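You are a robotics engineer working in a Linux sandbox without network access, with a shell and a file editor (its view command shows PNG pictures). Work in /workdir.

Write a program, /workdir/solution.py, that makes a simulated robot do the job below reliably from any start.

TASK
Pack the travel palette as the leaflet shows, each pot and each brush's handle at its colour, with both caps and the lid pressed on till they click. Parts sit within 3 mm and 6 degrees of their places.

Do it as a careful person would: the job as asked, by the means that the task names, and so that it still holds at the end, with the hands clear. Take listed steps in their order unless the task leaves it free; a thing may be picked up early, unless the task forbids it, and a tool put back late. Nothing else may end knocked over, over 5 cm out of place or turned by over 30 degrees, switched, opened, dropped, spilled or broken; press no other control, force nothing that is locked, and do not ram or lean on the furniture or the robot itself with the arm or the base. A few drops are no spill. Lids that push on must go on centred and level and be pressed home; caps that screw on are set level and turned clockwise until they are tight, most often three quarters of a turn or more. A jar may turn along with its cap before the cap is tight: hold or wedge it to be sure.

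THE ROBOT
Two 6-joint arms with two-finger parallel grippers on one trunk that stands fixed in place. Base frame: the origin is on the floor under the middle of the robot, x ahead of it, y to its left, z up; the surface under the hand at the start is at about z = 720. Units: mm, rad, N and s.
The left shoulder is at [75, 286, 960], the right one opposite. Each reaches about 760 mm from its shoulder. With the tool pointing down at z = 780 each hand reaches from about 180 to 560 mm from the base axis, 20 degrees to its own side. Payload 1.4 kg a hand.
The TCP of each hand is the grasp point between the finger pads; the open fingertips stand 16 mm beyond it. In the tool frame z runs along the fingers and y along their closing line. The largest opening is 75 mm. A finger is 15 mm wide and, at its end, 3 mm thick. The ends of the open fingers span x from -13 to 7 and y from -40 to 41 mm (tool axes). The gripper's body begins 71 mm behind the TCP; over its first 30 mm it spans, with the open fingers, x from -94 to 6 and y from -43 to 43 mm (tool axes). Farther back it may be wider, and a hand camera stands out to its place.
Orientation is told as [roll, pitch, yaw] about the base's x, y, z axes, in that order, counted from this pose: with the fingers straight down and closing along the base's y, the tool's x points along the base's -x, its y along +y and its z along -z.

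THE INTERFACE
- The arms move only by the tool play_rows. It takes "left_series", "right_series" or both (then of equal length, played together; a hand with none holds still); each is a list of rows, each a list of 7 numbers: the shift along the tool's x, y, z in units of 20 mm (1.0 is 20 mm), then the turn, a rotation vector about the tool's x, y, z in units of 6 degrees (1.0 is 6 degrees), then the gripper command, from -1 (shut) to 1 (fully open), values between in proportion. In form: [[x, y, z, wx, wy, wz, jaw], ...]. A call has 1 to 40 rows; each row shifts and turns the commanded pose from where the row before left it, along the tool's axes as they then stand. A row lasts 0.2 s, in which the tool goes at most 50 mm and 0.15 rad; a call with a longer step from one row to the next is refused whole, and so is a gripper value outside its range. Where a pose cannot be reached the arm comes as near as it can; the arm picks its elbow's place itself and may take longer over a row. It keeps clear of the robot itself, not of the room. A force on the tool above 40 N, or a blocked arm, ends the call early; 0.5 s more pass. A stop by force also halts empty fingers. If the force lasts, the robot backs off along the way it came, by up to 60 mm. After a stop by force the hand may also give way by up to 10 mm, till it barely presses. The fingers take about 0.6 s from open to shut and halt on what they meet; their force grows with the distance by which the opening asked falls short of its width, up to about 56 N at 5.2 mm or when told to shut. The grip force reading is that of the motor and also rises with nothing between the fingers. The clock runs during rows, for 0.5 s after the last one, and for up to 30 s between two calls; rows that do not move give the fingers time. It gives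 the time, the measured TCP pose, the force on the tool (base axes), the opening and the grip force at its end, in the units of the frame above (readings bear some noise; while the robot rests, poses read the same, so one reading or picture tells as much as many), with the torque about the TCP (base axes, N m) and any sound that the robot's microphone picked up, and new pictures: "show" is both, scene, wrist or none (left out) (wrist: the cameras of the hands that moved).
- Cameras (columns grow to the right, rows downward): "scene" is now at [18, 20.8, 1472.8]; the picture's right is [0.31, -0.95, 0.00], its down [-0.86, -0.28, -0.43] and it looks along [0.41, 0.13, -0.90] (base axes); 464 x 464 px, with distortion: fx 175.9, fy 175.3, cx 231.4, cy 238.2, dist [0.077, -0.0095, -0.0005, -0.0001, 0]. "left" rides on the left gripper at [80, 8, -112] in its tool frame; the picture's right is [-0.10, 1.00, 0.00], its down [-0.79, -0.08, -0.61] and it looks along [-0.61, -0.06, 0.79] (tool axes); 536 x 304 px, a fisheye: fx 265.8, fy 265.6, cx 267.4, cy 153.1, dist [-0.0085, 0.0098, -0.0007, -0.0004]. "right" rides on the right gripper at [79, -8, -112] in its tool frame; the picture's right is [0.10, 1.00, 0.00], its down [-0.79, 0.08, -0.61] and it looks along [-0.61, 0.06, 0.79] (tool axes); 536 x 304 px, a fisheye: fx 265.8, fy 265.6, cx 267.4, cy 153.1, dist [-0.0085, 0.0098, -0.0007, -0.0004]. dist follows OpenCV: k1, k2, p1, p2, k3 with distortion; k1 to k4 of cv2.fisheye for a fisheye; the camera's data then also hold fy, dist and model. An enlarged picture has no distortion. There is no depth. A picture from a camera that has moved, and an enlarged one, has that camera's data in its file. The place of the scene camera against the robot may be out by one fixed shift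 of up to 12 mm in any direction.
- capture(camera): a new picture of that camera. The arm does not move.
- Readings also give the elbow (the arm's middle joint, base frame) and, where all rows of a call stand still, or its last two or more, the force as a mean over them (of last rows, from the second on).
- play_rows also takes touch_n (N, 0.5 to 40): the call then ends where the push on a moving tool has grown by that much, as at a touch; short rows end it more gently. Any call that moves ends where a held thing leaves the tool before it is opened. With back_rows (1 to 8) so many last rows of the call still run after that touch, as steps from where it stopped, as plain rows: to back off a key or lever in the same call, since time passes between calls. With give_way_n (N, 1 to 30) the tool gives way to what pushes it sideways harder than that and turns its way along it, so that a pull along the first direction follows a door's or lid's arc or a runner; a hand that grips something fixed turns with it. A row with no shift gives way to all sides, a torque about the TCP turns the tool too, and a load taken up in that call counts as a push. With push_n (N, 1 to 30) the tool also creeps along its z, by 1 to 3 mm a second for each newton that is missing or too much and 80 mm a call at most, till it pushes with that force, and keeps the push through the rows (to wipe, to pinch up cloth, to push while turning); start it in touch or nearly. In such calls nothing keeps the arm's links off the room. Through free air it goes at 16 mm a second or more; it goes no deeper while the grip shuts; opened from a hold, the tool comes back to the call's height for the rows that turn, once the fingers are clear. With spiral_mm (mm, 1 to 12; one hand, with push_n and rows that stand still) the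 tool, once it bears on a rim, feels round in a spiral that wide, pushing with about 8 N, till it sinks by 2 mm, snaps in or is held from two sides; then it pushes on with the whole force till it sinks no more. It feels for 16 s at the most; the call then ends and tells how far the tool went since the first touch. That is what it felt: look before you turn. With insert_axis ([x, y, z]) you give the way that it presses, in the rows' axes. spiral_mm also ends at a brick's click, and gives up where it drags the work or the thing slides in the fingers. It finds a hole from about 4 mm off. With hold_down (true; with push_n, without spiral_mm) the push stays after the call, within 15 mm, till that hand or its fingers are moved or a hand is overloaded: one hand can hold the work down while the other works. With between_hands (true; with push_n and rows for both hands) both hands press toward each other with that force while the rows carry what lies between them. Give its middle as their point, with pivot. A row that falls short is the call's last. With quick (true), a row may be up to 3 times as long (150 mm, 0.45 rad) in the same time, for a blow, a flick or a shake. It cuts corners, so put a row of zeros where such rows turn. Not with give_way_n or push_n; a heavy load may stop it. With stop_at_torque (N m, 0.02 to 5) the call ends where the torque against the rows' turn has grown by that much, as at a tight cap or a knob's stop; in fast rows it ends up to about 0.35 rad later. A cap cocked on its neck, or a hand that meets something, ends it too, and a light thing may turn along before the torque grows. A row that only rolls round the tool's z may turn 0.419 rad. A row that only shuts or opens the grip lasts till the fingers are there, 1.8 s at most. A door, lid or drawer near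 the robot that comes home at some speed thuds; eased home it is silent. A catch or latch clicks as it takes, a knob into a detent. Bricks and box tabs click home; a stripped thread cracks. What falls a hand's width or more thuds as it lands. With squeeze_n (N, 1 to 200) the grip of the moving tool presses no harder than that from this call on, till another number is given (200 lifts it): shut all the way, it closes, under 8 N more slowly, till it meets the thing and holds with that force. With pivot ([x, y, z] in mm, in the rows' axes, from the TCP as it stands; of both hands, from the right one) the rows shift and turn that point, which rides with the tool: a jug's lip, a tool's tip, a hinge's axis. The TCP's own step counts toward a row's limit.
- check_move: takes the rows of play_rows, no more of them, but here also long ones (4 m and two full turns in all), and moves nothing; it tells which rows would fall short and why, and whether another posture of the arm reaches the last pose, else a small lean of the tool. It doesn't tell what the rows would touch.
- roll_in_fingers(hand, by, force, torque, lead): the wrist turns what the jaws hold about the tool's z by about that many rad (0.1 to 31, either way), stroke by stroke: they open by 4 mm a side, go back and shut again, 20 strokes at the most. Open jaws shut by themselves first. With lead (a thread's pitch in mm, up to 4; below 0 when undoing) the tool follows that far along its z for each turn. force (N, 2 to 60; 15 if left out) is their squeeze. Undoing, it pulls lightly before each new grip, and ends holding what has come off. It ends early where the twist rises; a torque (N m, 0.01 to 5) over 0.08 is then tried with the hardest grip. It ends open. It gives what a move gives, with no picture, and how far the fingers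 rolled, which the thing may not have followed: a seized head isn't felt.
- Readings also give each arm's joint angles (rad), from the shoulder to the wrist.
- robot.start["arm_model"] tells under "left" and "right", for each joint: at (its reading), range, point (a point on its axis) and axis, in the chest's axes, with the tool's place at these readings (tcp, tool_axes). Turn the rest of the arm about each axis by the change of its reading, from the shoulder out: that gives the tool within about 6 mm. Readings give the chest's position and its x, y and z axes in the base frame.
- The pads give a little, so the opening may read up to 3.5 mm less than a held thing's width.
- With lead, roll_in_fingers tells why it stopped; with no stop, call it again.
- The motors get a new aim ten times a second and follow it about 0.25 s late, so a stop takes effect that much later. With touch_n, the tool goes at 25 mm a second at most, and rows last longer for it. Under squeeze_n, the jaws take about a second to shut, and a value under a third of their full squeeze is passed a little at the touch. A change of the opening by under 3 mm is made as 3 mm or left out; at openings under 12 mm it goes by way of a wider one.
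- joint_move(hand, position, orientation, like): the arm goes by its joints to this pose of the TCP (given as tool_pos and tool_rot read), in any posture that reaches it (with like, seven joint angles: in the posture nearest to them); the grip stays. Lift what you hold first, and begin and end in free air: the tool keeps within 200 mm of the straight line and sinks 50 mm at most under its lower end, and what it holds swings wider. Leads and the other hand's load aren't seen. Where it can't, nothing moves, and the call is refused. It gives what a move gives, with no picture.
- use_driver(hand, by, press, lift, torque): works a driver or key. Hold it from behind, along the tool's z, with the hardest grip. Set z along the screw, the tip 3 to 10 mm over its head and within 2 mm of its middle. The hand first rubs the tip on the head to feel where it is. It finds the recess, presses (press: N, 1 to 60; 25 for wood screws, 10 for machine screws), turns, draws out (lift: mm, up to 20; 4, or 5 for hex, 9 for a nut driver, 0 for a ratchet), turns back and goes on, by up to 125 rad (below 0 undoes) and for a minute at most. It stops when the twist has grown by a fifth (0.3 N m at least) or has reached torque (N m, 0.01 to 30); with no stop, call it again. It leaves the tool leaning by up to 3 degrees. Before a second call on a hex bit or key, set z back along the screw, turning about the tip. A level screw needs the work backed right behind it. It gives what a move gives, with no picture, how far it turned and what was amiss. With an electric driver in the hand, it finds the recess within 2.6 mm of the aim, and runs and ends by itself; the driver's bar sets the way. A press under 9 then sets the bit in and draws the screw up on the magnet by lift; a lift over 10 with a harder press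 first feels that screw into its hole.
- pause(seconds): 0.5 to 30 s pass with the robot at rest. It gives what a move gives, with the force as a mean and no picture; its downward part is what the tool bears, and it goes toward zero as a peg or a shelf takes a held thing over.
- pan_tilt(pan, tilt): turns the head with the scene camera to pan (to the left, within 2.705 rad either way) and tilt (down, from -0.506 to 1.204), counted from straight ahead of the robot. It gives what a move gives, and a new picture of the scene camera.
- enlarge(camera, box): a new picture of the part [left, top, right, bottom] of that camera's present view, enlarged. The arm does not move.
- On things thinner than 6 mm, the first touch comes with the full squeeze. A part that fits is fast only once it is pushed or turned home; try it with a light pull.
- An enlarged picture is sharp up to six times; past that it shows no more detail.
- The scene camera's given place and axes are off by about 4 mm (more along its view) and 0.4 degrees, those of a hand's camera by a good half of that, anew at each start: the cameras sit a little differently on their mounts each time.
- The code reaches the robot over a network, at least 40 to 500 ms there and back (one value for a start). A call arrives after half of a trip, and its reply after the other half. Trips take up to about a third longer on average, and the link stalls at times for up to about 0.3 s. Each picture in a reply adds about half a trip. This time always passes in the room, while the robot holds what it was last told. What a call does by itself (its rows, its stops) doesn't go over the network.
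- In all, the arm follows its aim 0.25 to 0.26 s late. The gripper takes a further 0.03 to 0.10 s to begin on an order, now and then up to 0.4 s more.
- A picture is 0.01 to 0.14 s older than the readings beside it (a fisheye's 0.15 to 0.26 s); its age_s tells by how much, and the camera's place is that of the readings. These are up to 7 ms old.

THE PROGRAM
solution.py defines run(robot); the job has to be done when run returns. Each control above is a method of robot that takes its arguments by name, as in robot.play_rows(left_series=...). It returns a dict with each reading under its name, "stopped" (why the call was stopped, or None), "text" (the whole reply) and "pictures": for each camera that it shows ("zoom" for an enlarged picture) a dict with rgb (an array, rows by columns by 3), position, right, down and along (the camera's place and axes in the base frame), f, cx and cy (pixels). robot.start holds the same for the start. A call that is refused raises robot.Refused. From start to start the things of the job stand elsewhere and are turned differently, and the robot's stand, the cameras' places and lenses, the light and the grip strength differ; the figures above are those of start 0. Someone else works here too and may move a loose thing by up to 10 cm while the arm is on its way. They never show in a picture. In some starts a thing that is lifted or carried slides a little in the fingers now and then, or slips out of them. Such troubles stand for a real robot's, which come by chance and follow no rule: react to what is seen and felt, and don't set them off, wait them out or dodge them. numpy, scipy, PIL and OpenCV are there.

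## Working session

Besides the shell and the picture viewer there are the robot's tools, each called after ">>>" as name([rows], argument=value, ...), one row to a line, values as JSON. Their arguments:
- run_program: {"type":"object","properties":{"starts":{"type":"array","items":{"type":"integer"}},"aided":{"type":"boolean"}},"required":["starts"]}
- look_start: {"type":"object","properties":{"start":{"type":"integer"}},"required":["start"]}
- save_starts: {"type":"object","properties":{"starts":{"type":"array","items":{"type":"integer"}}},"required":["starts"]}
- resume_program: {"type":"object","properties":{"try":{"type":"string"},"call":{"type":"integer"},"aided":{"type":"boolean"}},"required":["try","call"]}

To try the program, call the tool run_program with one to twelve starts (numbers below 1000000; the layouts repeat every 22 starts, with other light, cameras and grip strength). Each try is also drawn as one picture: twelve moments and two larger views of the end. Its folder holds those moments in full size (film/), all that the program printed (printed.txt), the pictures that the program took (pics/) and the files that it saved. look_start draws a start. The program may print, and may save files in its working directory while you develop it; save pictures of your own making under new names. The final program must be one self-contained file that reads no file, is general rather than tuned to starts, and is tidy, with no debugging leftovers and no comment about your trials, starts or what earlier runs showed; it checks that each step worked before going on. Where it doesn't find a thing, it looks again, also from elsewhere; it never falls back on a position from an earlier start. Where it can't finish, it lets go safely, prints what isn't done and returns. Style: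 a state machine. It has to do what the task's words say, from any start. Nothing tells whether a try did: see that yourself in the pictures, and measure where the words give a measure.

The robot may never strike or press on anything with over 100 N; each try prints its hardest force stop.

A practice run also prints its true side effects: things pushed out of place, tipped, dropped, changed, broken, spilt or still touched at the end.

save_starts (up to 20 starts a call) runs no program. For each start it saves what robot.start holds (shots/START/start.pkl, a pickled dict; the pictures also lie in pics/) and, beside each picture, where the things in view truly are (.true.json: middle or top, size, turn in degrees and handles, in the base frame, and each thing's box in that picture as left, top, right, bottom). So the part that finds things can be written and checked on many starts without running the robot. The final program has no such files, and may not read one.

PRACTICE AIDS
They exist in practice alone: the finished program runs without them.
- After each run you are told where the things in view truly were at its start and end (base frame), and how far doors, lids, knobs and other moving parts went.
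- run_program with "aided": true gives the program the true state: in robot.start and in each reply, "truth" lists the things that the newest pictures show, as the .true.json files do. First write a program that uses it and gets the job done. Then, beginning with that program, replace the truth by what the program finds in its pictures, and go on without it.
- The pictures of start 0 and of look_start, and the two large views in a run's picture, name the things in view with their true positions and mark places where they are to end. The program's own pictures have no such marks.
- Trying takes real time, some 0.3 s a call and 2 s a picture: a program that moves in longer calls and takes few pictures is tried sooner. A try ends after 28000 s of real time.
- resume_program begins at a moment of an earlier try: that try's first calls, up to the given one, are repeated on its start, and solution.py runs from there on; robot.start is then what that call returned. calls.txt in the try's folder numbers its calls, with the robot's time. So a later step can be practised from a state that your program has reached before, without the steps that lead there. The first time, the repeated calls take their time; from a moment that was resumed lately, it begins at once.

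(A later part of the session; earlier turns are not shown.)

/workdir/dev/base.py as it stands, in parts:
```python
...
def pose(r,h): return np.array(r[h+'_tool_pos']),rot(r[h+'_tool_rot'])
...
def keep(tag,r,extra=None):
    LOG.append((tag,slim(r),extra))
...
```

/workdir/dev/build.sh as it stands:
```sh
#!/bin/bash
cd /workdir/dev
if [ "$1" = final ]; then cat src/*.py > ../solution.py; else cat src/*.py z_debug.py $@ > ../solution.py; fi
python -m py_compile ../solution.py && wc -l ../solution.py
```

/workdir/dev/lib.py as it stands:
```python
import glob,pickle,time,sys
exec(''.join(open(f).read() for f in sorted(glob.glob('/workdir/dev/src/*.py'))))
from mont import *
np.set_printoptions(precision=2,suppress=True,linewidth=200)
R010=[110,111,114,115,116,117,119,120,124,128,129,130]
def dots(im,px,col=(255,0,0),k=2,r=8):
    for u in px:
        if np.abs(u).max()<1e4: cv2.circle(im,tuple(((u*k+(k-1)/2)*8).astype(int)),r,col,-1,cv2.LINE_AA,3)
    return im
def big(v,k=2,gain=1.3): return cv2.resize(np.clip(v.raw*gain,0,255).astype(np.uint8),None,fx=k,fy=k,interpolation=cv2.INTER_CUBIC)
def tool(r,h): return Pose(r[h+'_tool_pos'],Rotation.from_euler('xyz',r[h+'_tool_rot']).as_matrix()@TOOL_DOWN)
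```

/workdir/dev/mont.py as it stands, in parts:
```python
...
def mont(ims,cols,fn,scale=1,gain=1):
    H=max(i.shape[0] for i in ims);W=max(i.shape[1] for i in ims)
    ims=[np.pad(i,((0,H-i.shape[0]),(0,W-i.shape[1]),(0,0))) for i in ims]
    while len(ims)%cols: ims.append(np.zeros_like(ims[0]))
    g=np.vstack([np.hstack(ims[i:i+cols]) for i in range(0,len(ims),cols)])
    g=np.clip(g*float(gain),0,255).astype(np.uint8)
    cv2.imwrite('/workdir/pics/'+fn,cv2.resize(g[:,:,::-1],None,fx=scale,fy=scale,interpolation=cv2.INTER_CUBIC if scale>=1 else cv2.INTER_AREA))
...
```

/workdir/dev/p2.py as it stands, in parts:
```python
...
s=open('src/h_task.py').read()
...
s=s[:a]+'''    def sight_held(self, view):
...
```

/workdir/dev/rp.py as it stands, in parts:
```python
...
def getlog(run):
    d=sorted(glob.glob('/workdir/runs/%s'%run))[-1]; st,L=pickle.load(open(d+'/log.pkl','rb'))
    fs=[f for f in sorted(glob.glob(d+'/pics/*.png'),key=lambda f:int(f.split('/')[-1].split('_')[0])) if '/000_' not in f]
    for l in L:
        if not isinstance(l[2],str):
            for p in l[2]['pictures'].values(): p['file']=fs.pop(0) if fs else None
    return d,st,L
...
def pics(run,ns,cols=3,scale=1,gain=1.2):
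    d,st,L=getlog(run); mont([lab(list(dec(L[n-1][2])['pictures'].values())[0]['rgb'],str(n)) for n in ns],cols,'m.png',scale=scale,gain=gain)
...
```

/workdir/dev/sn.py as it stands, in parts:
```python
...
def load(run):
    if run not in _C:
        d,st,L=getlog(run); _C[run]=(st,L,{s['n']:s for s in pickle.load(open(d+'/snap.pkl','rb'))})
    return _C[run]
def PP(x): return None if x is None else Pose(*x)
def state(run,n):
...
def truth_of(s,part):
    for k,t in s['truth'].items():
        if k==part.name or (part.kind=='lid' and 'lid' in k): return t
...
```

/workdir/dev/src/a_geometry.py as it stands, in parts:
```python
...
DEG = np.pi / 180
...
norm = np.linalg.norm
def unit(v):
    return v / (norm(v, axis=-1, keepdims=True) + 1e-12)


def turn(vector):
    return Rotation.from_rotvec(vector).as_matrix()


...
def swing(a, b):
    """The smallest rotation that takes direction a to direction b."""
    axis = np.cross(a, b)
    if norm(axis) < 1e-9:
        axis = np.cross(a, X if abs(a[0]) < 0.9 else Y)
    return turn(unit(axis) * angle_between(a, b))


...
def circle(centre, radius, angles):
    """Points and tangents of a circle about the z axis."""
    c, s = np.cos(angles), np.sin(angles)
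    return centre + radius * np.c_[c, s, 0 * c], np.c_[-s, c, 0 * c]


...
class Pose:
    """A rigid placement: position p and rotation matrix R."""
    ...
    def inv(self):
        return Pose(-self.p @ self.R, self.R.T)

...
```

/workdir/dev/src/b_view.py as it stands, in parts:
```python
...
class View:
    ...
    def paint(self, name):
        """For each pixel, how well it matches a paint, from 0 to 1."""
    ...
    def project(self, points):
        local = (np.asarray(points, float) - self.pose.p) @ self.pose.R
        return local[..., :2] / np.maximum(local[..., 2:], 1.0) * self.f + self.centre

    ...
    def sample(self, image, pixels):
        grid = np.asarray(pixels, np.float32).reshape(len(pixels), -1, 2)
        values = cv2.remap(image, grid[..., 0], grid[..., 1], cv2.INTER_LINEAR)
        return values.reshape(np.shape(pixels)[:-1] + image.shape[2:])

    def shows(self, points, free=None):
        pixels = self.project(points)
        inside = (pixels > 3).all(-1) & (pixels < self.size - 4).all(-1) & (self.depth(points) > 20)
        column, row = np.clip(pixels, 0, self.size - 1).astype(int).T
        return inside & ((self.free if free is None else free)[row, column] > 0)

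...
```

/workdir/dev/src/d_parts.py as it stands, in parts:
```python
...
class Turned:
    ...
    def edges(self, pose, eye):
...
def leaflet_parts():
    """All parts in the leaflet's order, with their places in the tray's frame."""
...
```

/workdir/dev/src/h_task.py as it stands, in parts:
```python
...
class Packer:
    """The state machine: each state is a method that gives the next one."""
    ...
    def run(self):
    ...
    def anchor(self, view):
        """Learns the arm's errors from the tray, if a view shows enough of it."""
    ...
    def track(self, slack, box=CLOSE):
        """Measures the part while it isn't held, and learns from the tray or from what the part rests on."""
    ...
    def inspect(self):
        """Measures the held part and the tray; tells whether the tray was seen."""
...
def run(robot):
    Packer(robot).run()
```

View /workdir/runs/017_start19/film.png

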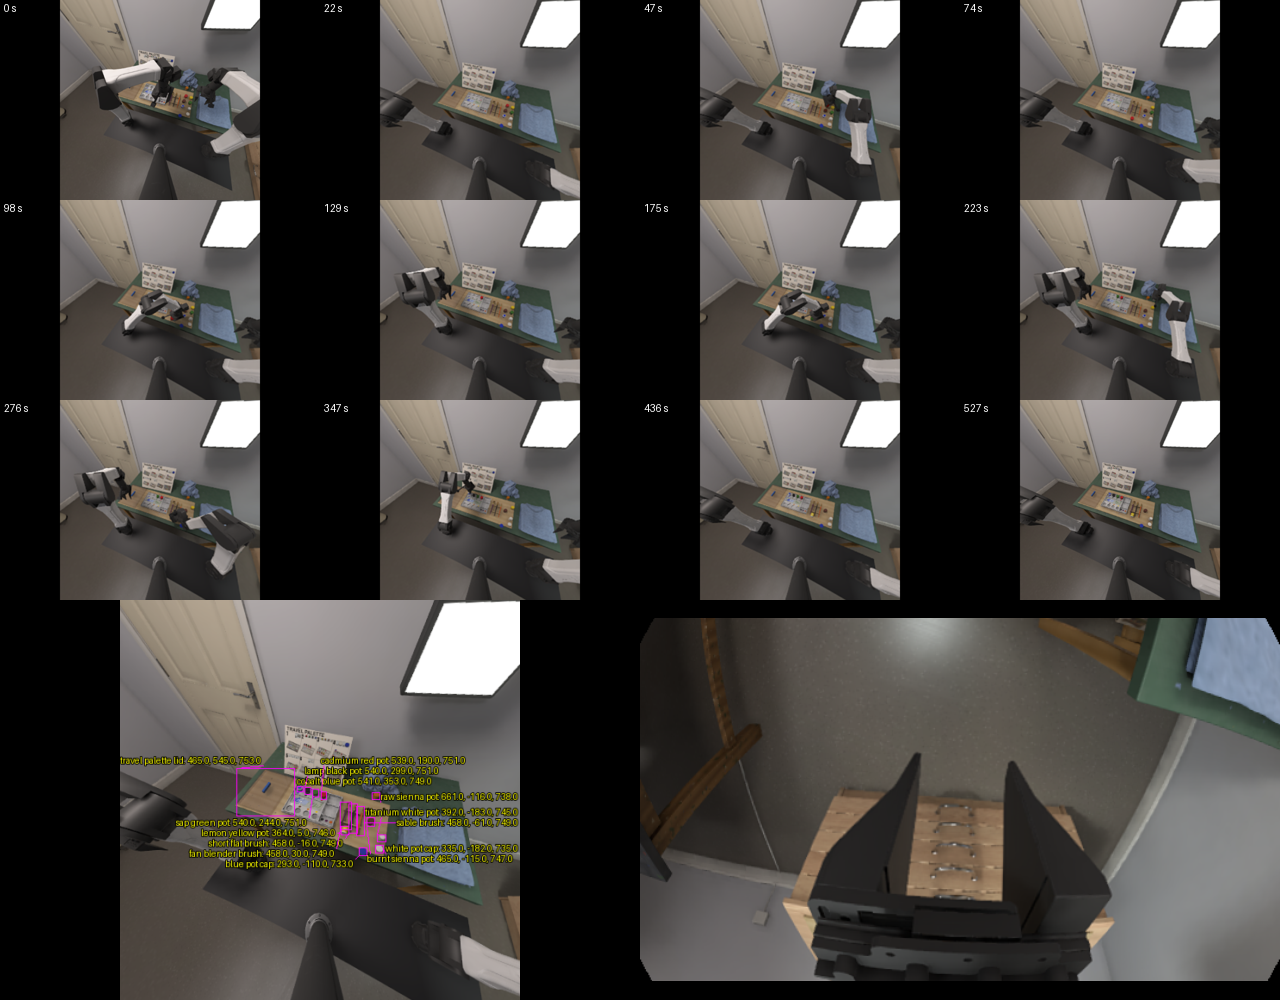

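```bash
cd /workdir/dev
cat > keep.sh <<'E'
#!/bin/bash
mkdir -p /workdir/data
for d in /workdir/runs/*; do b=$(basename $d); if [ -d $d/pics ] && [ ! -d /workdir/data/$b ]; then cp -r $d/pics /workdir/data/$b; fi; done
E
chmod +x keep.sh
sed -i "s#glob.glob(d+'/pics/\*.png')#glob.glob(d+'/pics/*.png') or glob.glob(d.replace('/runs/','/data/')+'/*.png')#" rp.py
cat > x3.py <<'E'
def _main(P):
    P.parts = P.parts[10:13] + P.parts[:10] + P.parts[13:]
    ch = Packer.choose
    def choose(s):
        for p in s.parts[:3]:
            if p.attempts >= 2: p.packed = True
        if all(p.packed for p in s.parts[:3]): return s.finish
        return ch(s)
    Packer.choose = choose
    P.run()
E
./build.sh x3.py
```

```text
1980 ../solution.py
```

>>> run_program(starts=[4,6,7,10,13,20], aided=true)

```text
start 4: the program ran to its end; ended at 241 s after 172 calls; force stops 0; side effects: none; picture: runs/018_start4/film.png
truly, at the start (base frame, mm): cobalt blue pot middle [450.0, -115.0, 745.0], turned -90.0 degrees; lamp black pot middle [645.0, -182.0, 747.0], turned -90.0 degrees; sap green pot middle [515.0, -182.0, 747.0], turned -90.0 degrees; cadmium red pot middle [580.0, -115.0, 747.0], turned -90.0 degrees; titanium white pot middle [467.0, -196.0, 745.0], turned 86.0 degrees; burnt sienna pot middle [515.0, -115.0, 747.0], turned -90.0 degrees; raw sienna pot middle [714.0, -85.0, 738.0], turned -163.0 degrees; lemon yellow pot middle [580.0, -182.0, 747.0], turned -90.0 degrees; short flat brush middle [508.0, -16.0, 749.0], turned -90.0 degrees; fan blender brush middle [507.0, 31.0, 749.0], turned -90.0 degrees; sable brush middle [508.0, -61.0, 749.0], turned -90.0 degrees; blue pot cap middle [366.0, -99.0, 735.0], turned 30.0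 degrees; white pot cap middle [355.0, -205.0, 732.0], turned -13.0 degrees; travel palette lid middle [515.0, 545.0, 753.0], turned 0.0 degrees; palette tray middle [515.0, 230.0, 742.0], turned -90.0 degrees; palette board middle [515.0, 230.0, 735.0], turned -90.0 degrees
truly, at the end (base frame, mm): cobalt blue pot middle [450.0, -115.0, 745.0], turned -90.0 degrees; lamp black pot middle [645.0, -182.0, 747.0], turned -90.0 degrees; sap green pot middle [515.0, -182.0, 747.0], turned -90.0 degrees; cadmium red pot middle [580.0, -115.0, 747.0], turned -90.0 degrees; titanium white pot middle [467.0, -196.0, 745.0], turned 86.0 degrees; burnt sienna pot middle [515.0, -115.0, 747.0], turned -90.0 degrees; raw sienna pot middle [714.0, -85.0, 738.0], turned -163.0 degrees; lemon yellow pot middle [580.0, -182.0, 747.0], turned -90.0 degrees; short flat brush middle [521.0, 144.0, 748.0], turned -90.0 degrees; fan blender brush middle [515.0, 118.0, 748.0], turned -90.0 degrees; sable brush middle [517.0, 92.0, 748.0], turned -90.0 degrees; blue pot cap middle [366.0, -99.0, 735.0], turned 30.0 degrees; white pot cap middle [355.0, -205.0, 732.0], turned -12.0 degrees; travel palette lid middle [515.0, 545.0, 753.0], turned 0.0 degrees
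Not done: cadmium red pot, sap green pot, lamp black pot, cobalt blue pot, lemon yellow pot, raw sienna pot, b
END calls 172 time 240 cpu 31 packed 3

start 6: the program ran to its end; ended at 319 s after 196 calls; force stops 0; side effects: none; picture: runs/018_start6/film.png
truly, at the start (base frame, mm): cobalt blue pot middle [400.0, -115.0, 745.0], turned -90.0 degrees; lamp black pot middle [619.0, -190.0, 747.0], turned 147.0 degrees; sap green pot middle [465.0, -182.0, 747.0], turned -90.0 degrees; cadmium red pot middle [545.0, -128.0, 747.0], turned 2.0 degrees; titanium white pot middle [400.0, -182.0, 745.0], turned -90.0 degrees; burnt sienna pot middle [465.0, -115.0, 747.0], turned -90.0 degrees; raw sienna pot middle [671.0, -125.0, 737.0], turned 80.0 degrees; lemon yellow pot middle [530.0, -182.0, 747.0], turned -90.0 degrees; short flat brush middle [458.0, -16.0, 749.0], turned -90.0 degrees; fan blender brush middle [457.0, 31.0, 749.0], turned -90.0 degrees; sable brush middle [458.0, -61.0, 749.0], turned -90.0 degrees; blue pot cap middle [335.0, -115.0, 735.0], turned -90.0 degrees; white pot cap middle [335.0, -182.0, 735.0], turned -90.0 degrees; travel palette lid middle [465.0, 545.0, 753.0], turned 0.0 degrees; palette tray middle [465.0, 230.0, 742.0], turned -90.0 degrees; palette board middle [465.0, 230.0, 735.0], turned -90.0 degrees
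truly, at the end (base frame, mm): cobalt blue pot middle [400.0, -115.0, 745.0], turned -90.0 degrees; lamp black pot middle [619.0, -190.0, 747.0], turned 147.0 degrees; sap green pot middle [465.0, -182.0, 747.0], turned -90.0 degrees; cadmium red pot middle [545.0, -128.0, 747.0], turned 2.0 degrees; titanium white pot middle [400.0, -182.0, 745.0], turned -90.0 degrees; burnt sienna pot middle [465.0, -115.0, 747.0], turned -90.0 degrees; raw sienna pot middle [671.0, -125.0, 737.0], turned 80.0 degrees; lemon yellow pot middle [530.0, -182.0, 747.0], turned -90.0 degrees; short flat brush middle [464.0, 145.0, 748.0], turned -90.0 degrees; fan blender brush middle [459.0, 120.0, 748.0], turned -90.0 degrees; sable brush middle [463.0, 93.0, 748.0], turned -90.0 degrees; blue pot cap middle [335.0, -115.0, 735.0], turned -90.0 degrees; white pot cap middle [335.0, -182.0, 735.0], turned -90.0 degrees; travel palette lid middle [465.0, 545.0, 753.0], turned 0.0 degrees
Not done: cadmium red pot, sap green pot, lamp black pot, cobalt blue pot, lemon yellow pot, raw sienna pot, b
END calls 196 time 318 cpu 35 packed 3

start 7: the program ran to its end; ended at 205 s after 118 calls; force stops 0; side effects: none; picture: runs/018_start7/film.png
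truly, at the start (base frame, mm): cobalt blue pot middle [350.0, -65.0, 745.0], turned -90.0 degrees; lamp black pot middle [545.0, -132.0, 747.0], turned -90.0 degrees; sap green pot middle [415.0, -132.0, 747.0], turned -90.0 degrees; cadmium red pot middle [480.0, -65.0, 747.0], turned -90.0 degrees; titanium white pot middle [350.0, -132.0, 745.0], turned -90.0 degrees; burnt sienna pot middle [415.0, -65.0, 747.0], turned -90.0 degrees; raw sienna pot middle [560.0, -46.0, 747.0], turned -37.0 degrees; lemon yellow pot middle [480.0, -132.0, 747.0], turned -90.0 degrees; short flat brush middle [407.0, 34.0, 749.0], turned -90.0 degrees; fan blender brush middle [407.0, 81.0, 749.0], turned -90.0 degrees; sable brush middle [408.0, -11.0, 749.0], turned -90.0 degrees; blue pot cap middle [267.0, -30.0, 735.0], turned -136.0 degrees; white pot cap middle [263.0, -159.0, 733.0], turned -88.0 degrees; travel palette lid middle [415.0, 595.0, 753.0], turned 0.0 degrees; palette tray middle [415.0, 280.0, 742.0], turned -90.0 degrees; palette board middle [415.0, 280.0, 735.0], turned -90.0 degrees
truly, at the end (base frame, mm): cobalt blue pot middle [350.0, -65.0, 745.0], turned -90.0 degrees; lamp black pot middle [545.0, -132.0, 747.0], turned -90.0 degrees; sap green pot middle [415.0, -132.0, 747.0], turned -90.0 degrees; cadmium red pot middle [480.0, -65.0, 747.0], turned -90.0 degrees; titanium white pot middle [350.0, -132.0, 745.0], turned -90.0 degrees; burnt sienna pot middle [415.0, -65.0, 747.0], turned -90.0 degrees; raw sienna pot middle [560.0, -46.0, 747.0], turned -37.0 degrees; lemon yellow pot middle [480.0, -132.0, 747.0], turned -90.0 degrees; short flat brush middle [414.0, 195.0, 748.0], turned -90.0 degrees; fan blender brush middle [415.0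, 169.0, 748.0], turned -90.0 degrees; sable brush middle [413.0, 143.0, 748.0], turned -90.0 degrees; blue pot cap middle [267.0, -30.0, 735.0], turned -136.0 degrees; white pot cap middle [263.0, -160.0, 733.0], turned -88.0 degrees; travel palette lid middle [415.0, 595.0, 753.0], turned 0.0 degrees
Not done: cadmium red pot, sap green pot, lamp black pot, cobalt blue pot, lemon yellow pot, raw sienna pot, b
END calls 118 time 205 cpu 26 packed 3

start 10: the program ran to its end; ended at 285 s after 177 calls; force stops 0; side effects: none; picture: runs/018_start10/film.png
truly, at the start (base frame, mm): cobalt blue pot middle [424.0, -259.0, 745.0], turned 54.0 degrees; lamp black pot middle [645.0, -332.0, 747.0], turned -90.0 degrees; sap green pot middle [515.0, -332.0, 747.0], turned -90.0 degrees; cadmium red pot middle [579.0, -251.0, 747.0], turned 79.0 degrees; titanium white pot middle [462.0, -342.0, 745.0], turned -122.0 degrees; burnt sienna pot middle [515.0, -265.0, 747.0], turned -90.0 degrees; raw sienna pot middle [720.0, -243.0, 738.0], turned -87.0 degrees; lemon yellow pot middle [580.0, -332.0, 747.0], turned -90.0 degrees; short flat brush middle [508.0, -166.0, 749.0], turned -90.0 degrees; fan blender brush middle [507.0, -119.0, 749.0], turned -90.0 degrees; sable brush middle [508.0, -211.0, 749.0], turned -90.0 degrees; blue pot cap middle [358.0, -275.0, 735.0], turned -31.0 degrees; white pot cap middle [385.0, -332.0, 735.0], turned -90.0 degrees; travel palette lid middle [515.0, 395.0, 753.0], turned 0.0 degrees; palette tray middle [515.0, 80.0, 742.0], turned -90.0 degrees; palette board middle [515.0, 80.0, 735.0], turned -90.0 degrees
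truly, at the end (base frame, mm): cobalt blue pot middle [424.0, -259.0, 745.0], turned 54.0 degrees; lamp black pot middle [645.0, -332.0, 747.0], turned -90.0 degrees; sap green pot middle [515.0, -332.0, 747.0], turned -90.0 degrees; cadmium red pot middle [579.0, -251.0, 747.0], turned 79.0 degrees; titanium white pot middle [462.0, -342.0, 745.0], turned -122.0 degrees; burnt sienna pot middle [515.0, -265.0, 747.0], turned -90.0 degrees; raw sienna pot middle [720.0, -243.0, 738.0], turned -87.0 degrees; lemon yellow pot middle [580.0, -332.0, 747.0], turned -90.0 degrees; short flat brush middle [511.0, -6.0, 748.0], turned -90.0 degrees; fan blender brush middle [514.0, -32.0, 748.0], turned -90.0 degrees; sable brush middle [514.0, -57.0, 748.0], turned -90.0 degrees; blue pot cap middle [358.0, -275.0, 735.0], turned -31.0 degrees; white pot cap middle [385.0, -332.0, 735.0], turned -90.0 degrees; travel palette lid middle [515.0, 395.0, 753.0], turned 0.0 degrees
Not done: cadmium red pot, sap green pot, lamp black pot, cobalt blue pot, lemon yellow pot, raw sienna pot, b
END calls 177 time 285 cpu 33 packed 3

start 13: the program ran to its end; ended at 296 s after 182 calls; force stops 0; side effects: none; picture: runs/018_start13/film.png
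truly, at the start (base frame, mm): cobalt blue pot middle [350.0, -265.0, 745.0], turned -90.0 degrees; lamp black pot middle [534.0, -335.0, 747.0], turned 95.0 degrees; sap green pot middle [415.0, -332.0, 747.0], turned -90.0 degrees; cadmium red pot middle [480.0, -265.0, 747.0], turned -90.0 degrees; titanium white pot middle [350.0, -332.0, 745.0], turned -90.0 degrees; burnt sienna pot middle [415.0, -265.0, 747.0], turned -90.0 degrees; raw sienna pot middle [543.0, -252.0, 747.0], turned -91.0 degrees; lemon yellow pot middle [480.0, -332.0, 747.0], turned -90.0 degrees; short flat brush middle [408.0, -166.0, 749.0], turned -90.0 degrees; fan blender brush middle [407.0, -119.0, 749.0], turned -90.0 degrees; sable brush middle [408.0, -211.0, 749.0], turned -90.0 degrees; blue pot cap middle [285.0, -265.0, 735.0], turned -90.0 degrees; white pot cap middle [285.0, -332.0, 735.0], turned -90.0 degrees; travel palette lid middle [415.0, 395.0, 753.0], turned 0.0 degrees; palette tray middle [415.0, 80.0, 742.0], turned -90.0 degrees; palette board middle [415.0, 80.0, 735.0], turned -90.0 degrees
truly, at the end (base frame, mm): cobalt blue pot middle [350.0, -265.0, 745.0], turned -90.0 degrees; lamp black pot middle [534.0, -335.0, 747.0], turned 95.0 degrees; sap green pot middle [415.0, -332.0, 747.0], turned -90.0 degrees; cadmium red pot middle [480.0, -265.0, 747.0], turned -90.0 degrees; titanium white pot middle [350.0, -332.0, 745.0], turned -90.0 degrees; burnt sienna pot middle [415.0, -265.0, 747.0], turned -90.0 degrees; raw sienna pot middle [543.0, -252.0, 747.0], turned -91.0 degrees; lemon yellow pot middle [480.0, -332.0, 747.0], turned -90.0 degrees; short flat brush middle [420.0, -5.0, 748.0], turned -89.0 degrees; fan blender brush middle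 [416.0, -32.0, 748.0], turned -90.0 degrees; sable brush middle [415.0, -58.0, 748.0], turned -90.0 degrees; blue pot cap middle [285.0, -265.0, 735.0], turned -90.0 degrees; white pot cap middle [285.0, -332.0, 735.0], turned -90.0 degrees; travel palette lid middle [415.0, 395.0, 753.0], turned 0.0 degrees
Not done: cadmium red pot, sap green pot, lamp black pot, cobalt blue pot, lemon yellow pot, raw sienna pot, b
END calls 182 time 295 cpu 32 packed 3

start 20: the program ran to its end; ended at 189 s after 143 calls; force stops 0; side effects: none; picture: runs/018_start20/film.png
truly, at the start (base frame, mm): cobalt blue pot middle [300.0, -65.0, 745.0], turned -90.0 degrees; lamp black pot middle [507.0, -138.0, 747.0], turned -89.0 degrees; sap green pot middle [365.0, -132.0, 747.0], turned -90.0 degrees; cadmium red pot middle [430.0, -65.0, 747.0], turned -90.0 degrees; titanium white pot middle [300.0, -132.0, 745.0], turned -90.0 degrees; burnt sienna pot middle [365.0, -65.0, 747.0], turned -90.0 degrees; raw sienna pot middle [568.0, -63.0, 737.0], turned 84.0 degrees; lemon yellow pot middle [430.0, -132.0, 747.0], turned -90.0 degrees; short flat brush middle [358.0, 34.0, 749.0], turned -90.0 degrees; fan blender brush middle [357.0, 81.0, 749.0], turned -90.0 degrees; sable brush middle [358.0, -11.0, 749.0], turned -90.0 degrees; blue pot cap middle [195.0, -60.0, 733.0], turned -60.0 degrees; white pot cap middle [235.0, -132.0, 735.0], turned -90.0 degrees; travel palette lid middle [365.0, 595.0, 753.0], turned 0.0 degrees; palette tray middle [365.0, 280.0, 742.0], turned -90.0 degrees; palette board middle [365.0, 280.0, 735.0], turned -90.0 degrees
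truly, at the end (base frame, mm): cobalt blue pot middle [300.0, -65.0, 745.0], turned -90.0 degrees; lamp black pot middle [507.0, -138.0, 747.0], turned -89.0 degrees; sap green pot middle [365.0, -132.0, 747.0], turned -90.0 degrees; cadmium red pot middle [430.0, -65.0, 747.0], turned -90.0 degrees; titanium white pot middle [300.0, -132.0, 745.0], turned -90.0 degrees; burnt sienna pot middle [365.0, -65.0, 747.0], turned -90.0 degrees; raw sienna pot middle [568.0, -63.0, 737.0], turned 84.0 degrees; lemon yellow pot middle [430.0, -132.0, 747.0], turned -90.0 degrees; short flat brush middle [365.0, 195.0, 748.0], turned -90.0 degrees; fan blender brush middle [366.0, 168.0, 748.0], turned -90.0 degrees; sable brush middle [365.0, 143.0, 748.0], turned -90.0 degrees; blue pot cap middle [195.0, -60.0, 733.0], turned -60.0 degrees; white pot cap middle [235.0, -132.0, 735.0], turned -90.0 degrees; travel palette lid middle [365.0, 595.0, 753.0], turned 0.0 degrees
Not done: cadmium red pot, sap green pot, lamp black pot, cobalt blue pot, lemon yellow pot, raw sienna pot, b
END calls 143 time 189 cpu 27 packed 3
```

```bash
cd /workdir/dev && ./keep.sh; du -sh ../data
```

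```text
87M	../data
```

```bash
cd /workdir/dev && export OMP_NUM_THREADS=1 && cat > t14.py <<'E'
"""Brush: track and in-hand fits against truth."""
from sn import *
def tray_true(s,run):
    st=load(run)[0]; T={t['name']:t for t in st['truth']}
    t=s['truth'].get('palette tray') or T['palette tray']
    return Pose([*t['centre'][:2],729],turn(Z*(t['yaw']+90)*DEG))
def cases(run,kind):
    for n,s in load(run)[2].items():
        w=s['where']
        if s['part'] is None or 'calibrate' in w: continue
        if kind in w: yield n
def state2(run,n):
    P,arm,v,s=state(run,n)
    if run.startswith('018'):
        L=leaflet_parts(); L=L[10:13]+L[:10]+L[13:]
        for p,x in zip(L,s['parts']): p.pose=PP(x[0]); p.packed,p.clicked,p.lost=x[1:]
        P.parts=L; P.part=L[s['part']]
    return P,arm,v,s
def err(P,s,run,pose):
    t=truth_of(s,P.part); return P.tray.inv(pose.p)-tray_true(s,run).inv(np.array(t['centre'],float))
if __name__=='__main__':
    for run in sys.argv[2:]:
        out=[];E=[]
        for n in cases(run,sys.argv[1]):
            P,arm,v,s=state2(run,n)
            if P.part.kind!='brush': continue
            w=s['where']
            if sys.argv[1]=='track': ok=P.track(22 if 'approach' in w else 6 if 'grasp' in w else 8)
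            else: ok=P.inspect()
            e=err(P,s,run,P.part.pose); E.append(e)
            if not ok or norm(e*[1,1,.6])>2: out.append('%d%s%s:%.0f,%.0f,%.0f%s'%(n,P.part.paint[0],[x for x in w if x in('approach','grasp','verify','carry','insert','seek')][0][0].upper(),*e,'' if ok else '!'))
        print(run,len(E),np.median(E,0),' '.join(out),flush=True)
E
R="018_start4 018_start6 018_start7 018_start10 018_start13 018_start20"; python t14.py track $R > o1.txt 2>&1 & python t14.py inspect $R > o2.txt 2>&1; wait; cat o1.txt o2.txt
```

```text
018_start4 15 [ 2.04 -1.02 -1.86] 20bA:2,-5,0 23bG:3,-5,0 47bV:2,-0,-6 49bA:1,-0,-7 52bG:1,-0,-5 76bV:-14,-2,-19 81pG:2,-2,0 109pV:4,-1,0 111pA:1,-1,-6 114pG:3,-1,-5 141pV:2,0,-5 143oA:3,-0,0 146oG:4,-1,-2
018_start6 18 [ 0.97 -0.11  0.19] 20bA:1,-2,0 46bV:1,-0,-5 76pG:2,1,0 98pV:-5,-0,0 100pA:3,-0,-0 103pG:2,-0,0 128oA:5,1,0 131oG:3,-1,0 161oV:1,0,4 194oV:1,-0,6
018_start7 10 [ 0.09 -0.34  0.19] 85pV:-1,-1,-4
018_start10 15 [2.04 0.06 0.19] 20bA:-2,-1,0 42bV:5,0,0 55bA:5,0,0 58bG:4,0,0 84bV:4,-0,0 89pG:2,-1,0 107pV:3,1,-6 112pG:3,1,-6 137pV:4,1,-6
018_start13 15 [-0.84 -0.41  0.19] 20bA:-3,-0,0 23bG:-3,1,0 45bV:-6,-1,0 47bA:-7,-1,0 50bG:-1,-1,5 84bV:3,0,0 86pA:4,-0,0 150oV:0,-1,3 152oA:4,-1,7 155oG:-2,-0,0
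018_start20 12 [ 0.24 -0.54  0.19] 20bA:-1,-3,0 23bG:-0,-3,0 105oV:-3,-1,0 107oA:-3,-1,0 110oG:3,0,-0
018_start4 13 [ 0.2   0.03 -0.63] 37bI:2,-1,-2 59bC:0,-1,-5 62bI:1,-1,-4 64bI:0,-1,-4
018_start6 17 [ 0.22  0.04 -0.45] 110pC:3,0,1 113pI:2,0,2 172oC:-0,-0,4
018_start7 9 [-0.08 -0.44 -1.72] 34bI:-0,-0,-4 38bI:-0,-0,-4 40bI:0,-1,-4 43bI:-0,-1,-4
018_start10 15 [ 1.08 -0.22 -3.29] 29bC:-1,-1,-3 34bI:1,0,-8 66bC:2,-0,-4 70bI:3,0,-6 73bI:3,-0,-6 99pI:1,-0,-3 121pC:1,-0,-4 124pI:0,0,-4 128pI:-0,-0,-4 163oI:2,-0,-2
018_start13 15 [-0.08  0.    0.06] 57bC:-1,-0,4 61bI:0,-0,4 63bI:-5,0,1 70bI:-4,0,-3
018_start20 12 [ 0.01 -0.42 -1.  ] 39bI:-0,-1,-3 89oC:2,-1,1 117oC:3,0,0 122oI:3,-0,1
```

```bash
cd /workdir/dev && export OMP_NUM_THREADS=1 && cat > e31.py <<'E'
from t14 import *
ims=[]
for a in sys.argv[1:]:
    r,n=a.split(':'); run=r if '_' in r else '018_start'+r; n=int(n); P,arm,v,s=state2(run,n); P.anchor(v)
    t=truth_of(s,P.part); pose=P.tray@tray_true(s,run).inv@Pose(t['centre'],turn(Z*(t['yaw']+90)*DEG)@swing(Z,X))
    im=big(v,1,1.2); pts=P.part.shape.edges(pose,v.pose.p)[0]; dots(im,v.project(pts[v.shows(pts)])[::2],(255,0,0),1,5); ims.append(lab(im,a))
mont(ims,3,'m.png')
E
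python e31.py 4:47 4:76 10:42 13:45 10:34 6:194
```

```text
(no output)
```

View /workdir/pics/m.png

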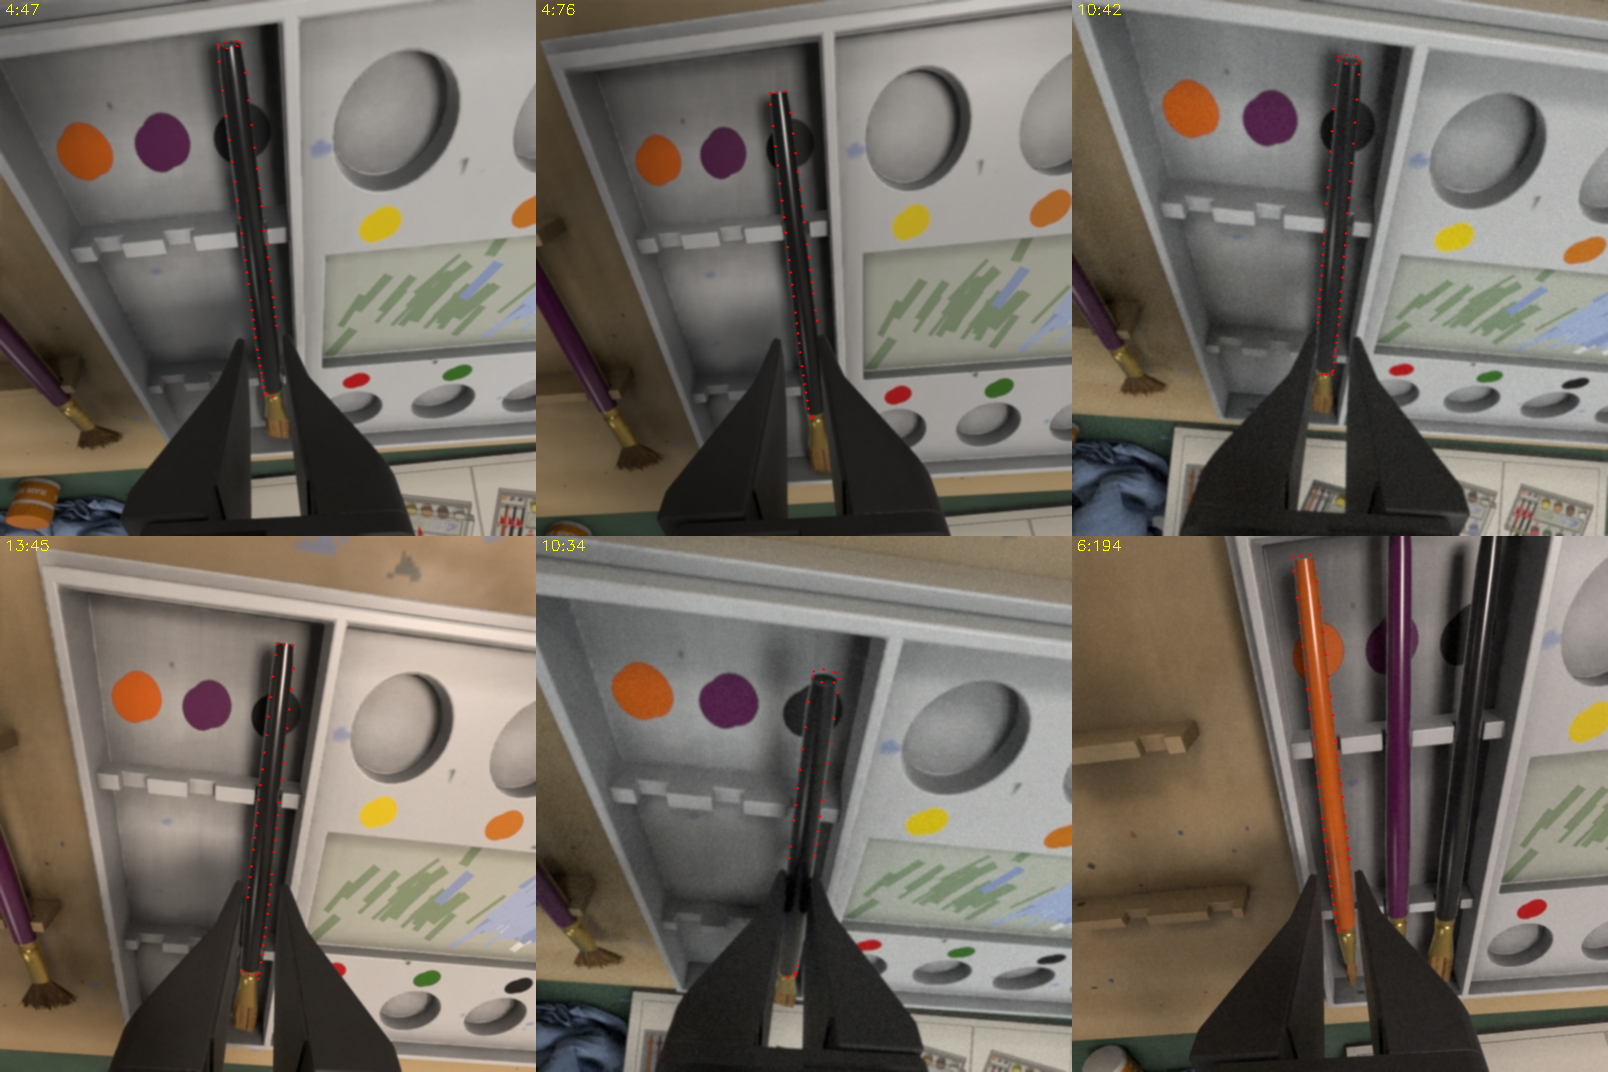

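```bash
cd /workdir/dev && export OMP_NUM_THREADS=1 && cat > e32.py <<'E'
from t14 import *
import collections
W=collections.defaultdict(list); EN=collections.defaultdict(list); ST=[-94,-88,-60,-40,-30,-20,-10,0,10,20,42]
for r in (4,6,7,10,13,20):
    run='018_start%d'%r
    for n in cases(run,'track'):
        P,arm,v,s=state2(run,n)
        if not P.anchor(v): continue
        t=truth_of(s,P.part); pose=P.tray@tray_true(s,run).inv@Pose(t['centre'],turn(Z*(t['yaw']+90)*DEG)@swing(Z,X))
        if abs(P.tray.inv(pose.p)[1])>150: continue
        row=[]
        for z in ST:
            c=pose(Z*z); side=unit(np.cross(pose.axis,v.pose.p-c)); o=np.arange(-8,8.01,.1)
            pts=c+o[:,None,None]*side+np.array([-1.5,0,1.5])[:,None]*pose.axis
            if not v.shows(pts[[15,-15],1]).all(): row.append(np.nan); continue
            col=np.sqrt(v.sample(v.rgb,v.project(pts)).mean(1)+10)*20; d=norm(col[6:]-col[:-6],axis=1); oo=o[3:-3]
            rr=np.interp(z,P.part.shape.z,P.part.shape.r)
            a=oo[np.argmax(d*(abs(oo+rr-.4)<1.8))]; b=oo[np.argmax(d*(abs(oo-rr+.4)<1.8))]; row.append((b-a)/2)
        W[P.part.paint].append(row); e=[]
        for z,up in ((-97.5,0),(-97.5,2.5),(45,4.8)):
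            o=np.arange(-5,5,.1); pts=pose(np.outer(z+o,Z))+Z*up
            if not v.shows(pts).all(): e.append(np.nan); continue
            col=np.sqrt(v.sample(v.rgb,v.project(pts))+10)*20; d=norm(col[8:]-col[:-8],axis=1); e.append(o[4:-4][d.argmax()])
        ray=unit(v.pose.p-pose(-97.5*Z)); EN[P.part.paint].append(e+[np.degrees(np.arcsin(ray@pose.axis)),t['tilt']])
for k in W:
    print(k,len(W[k]),np.nanmedian(W[k],0),'\n  end/fer',np.nanmedian(EN[k],0),np.nanstd(EN[k],0))
print(np.interp(ST,P.part.shape.z,P.part.shape.r)); print({k:(t.get('size'),t['tilt']) for k,t in s['truth'].items() if 'brush' in k})
E
python e32.py 2>&1 | grep -v Warn; grep -h "grasp open" ../runs/018_start{4,13}/debug.txt | cut -c1-24 | tr '\n' ' '
```

```text
  print(k,len(W[k]),np.nanmedian(W[k],0),'\n  end/fer',np.nanmedian(EN[k],0),np.nanstd(EN[k],0))
black 18 [1.85 2.05 3.65 4.   4.2  4.4  4.6  4.7  5.05 5.4  6.35] 
  end/fer [-0.9 -0.5 -1.  -2.9 90. ] [1.73 1.72 1.67 8.34 0.  ]
purple 16 [1.95 2.12 3.65 4.05 4.25 4.45 4.7  4.8  4.9  4.   4.95] 
  end/fer [ 0.2  -1.2   2.   -1.77 90.  ] [1.72 2.12 1.97 8.85 0.  ]
orange 15 [1.9  2.4  4.   4.5  4.65 4.9  5.15 5.35 5.45  nan  nan] 
  end/fer [-0.5 -0.4  2.2  3.9 90. ] [1.42 1.71 1.11 7.01 0.  ]
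[3.12 3.25 3.84 4.23 4.42 4.6  4.82 5.03 5.25 5.19 5.07]
{'short flat brush': ([14.0, 11.0, 195.0], 90), 'fan blender brush': ([31.0, 11.0, 195.0], 90), 'sable brush': ([11.0, 11.0, 195.0], 90)}
  #30 grasp open 9.6 [ 1   #57 grasp open 9.1 [ 1   #88 grasp open 9.1 [ 0   #119 grasp open 9.4 [-   #154 grasp open 9.4 [-   #28 grasp open 9.3 [ 0   #55 grasp open 8.7 [-1   #93 grasp open 10.1 [    #129 grasp open 9.9 [    #161 grasp open 9.9 [- 
```

```bash
cd /workdir/dev && export OMP_NUM_THREADS=1 && cat > e33.py <<'E'
from t14 import *
ims=[]
for a in sys.argv[1:]:
    r,n=a.split(':'); run=r if '_' in r else '018_start'+r; n=int(n); P,arm,v,s=state2(run,n); P.anchor(v)
    t=truth_of(s,P.part); pose=P.tray@tray_true(s,run).inv@Pose(t['centre'],turn(Z*(t['yaw']+90)*DEG)@swing(Z,X))
    side=unit(np.cross(pose.axis,v.pose.p-pose.p)); k=6
    zz=np.arange(-110,70,1/k); o=np.arange(-8,8,1/k); pts=pose.p+o[:,None,None]*side+zz[:,None]*pose.axis
    im=np.clip(np.sqrt(v.sample(v.rgb,v.project(pts)))*19,0,255).astype(np.uint8)
    for z in np.arange(-97.5,54,7.5):
        for sg in (1,-1): cv2.circle(im,(int((z+110)*k),int(round((8+sg*np.interp(z,P.part.shape.z[1:],P.part.shape.r[1:]))*k))),1,(0,255,0),-1)
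    ims.append(lab(im,a))
mont(ims,1,'m.png')
E
python e33.py 4:47 10:42 13:45 10:34 4:109 10:107 6:194 13:150 4:143
```

```text
(no output)
```

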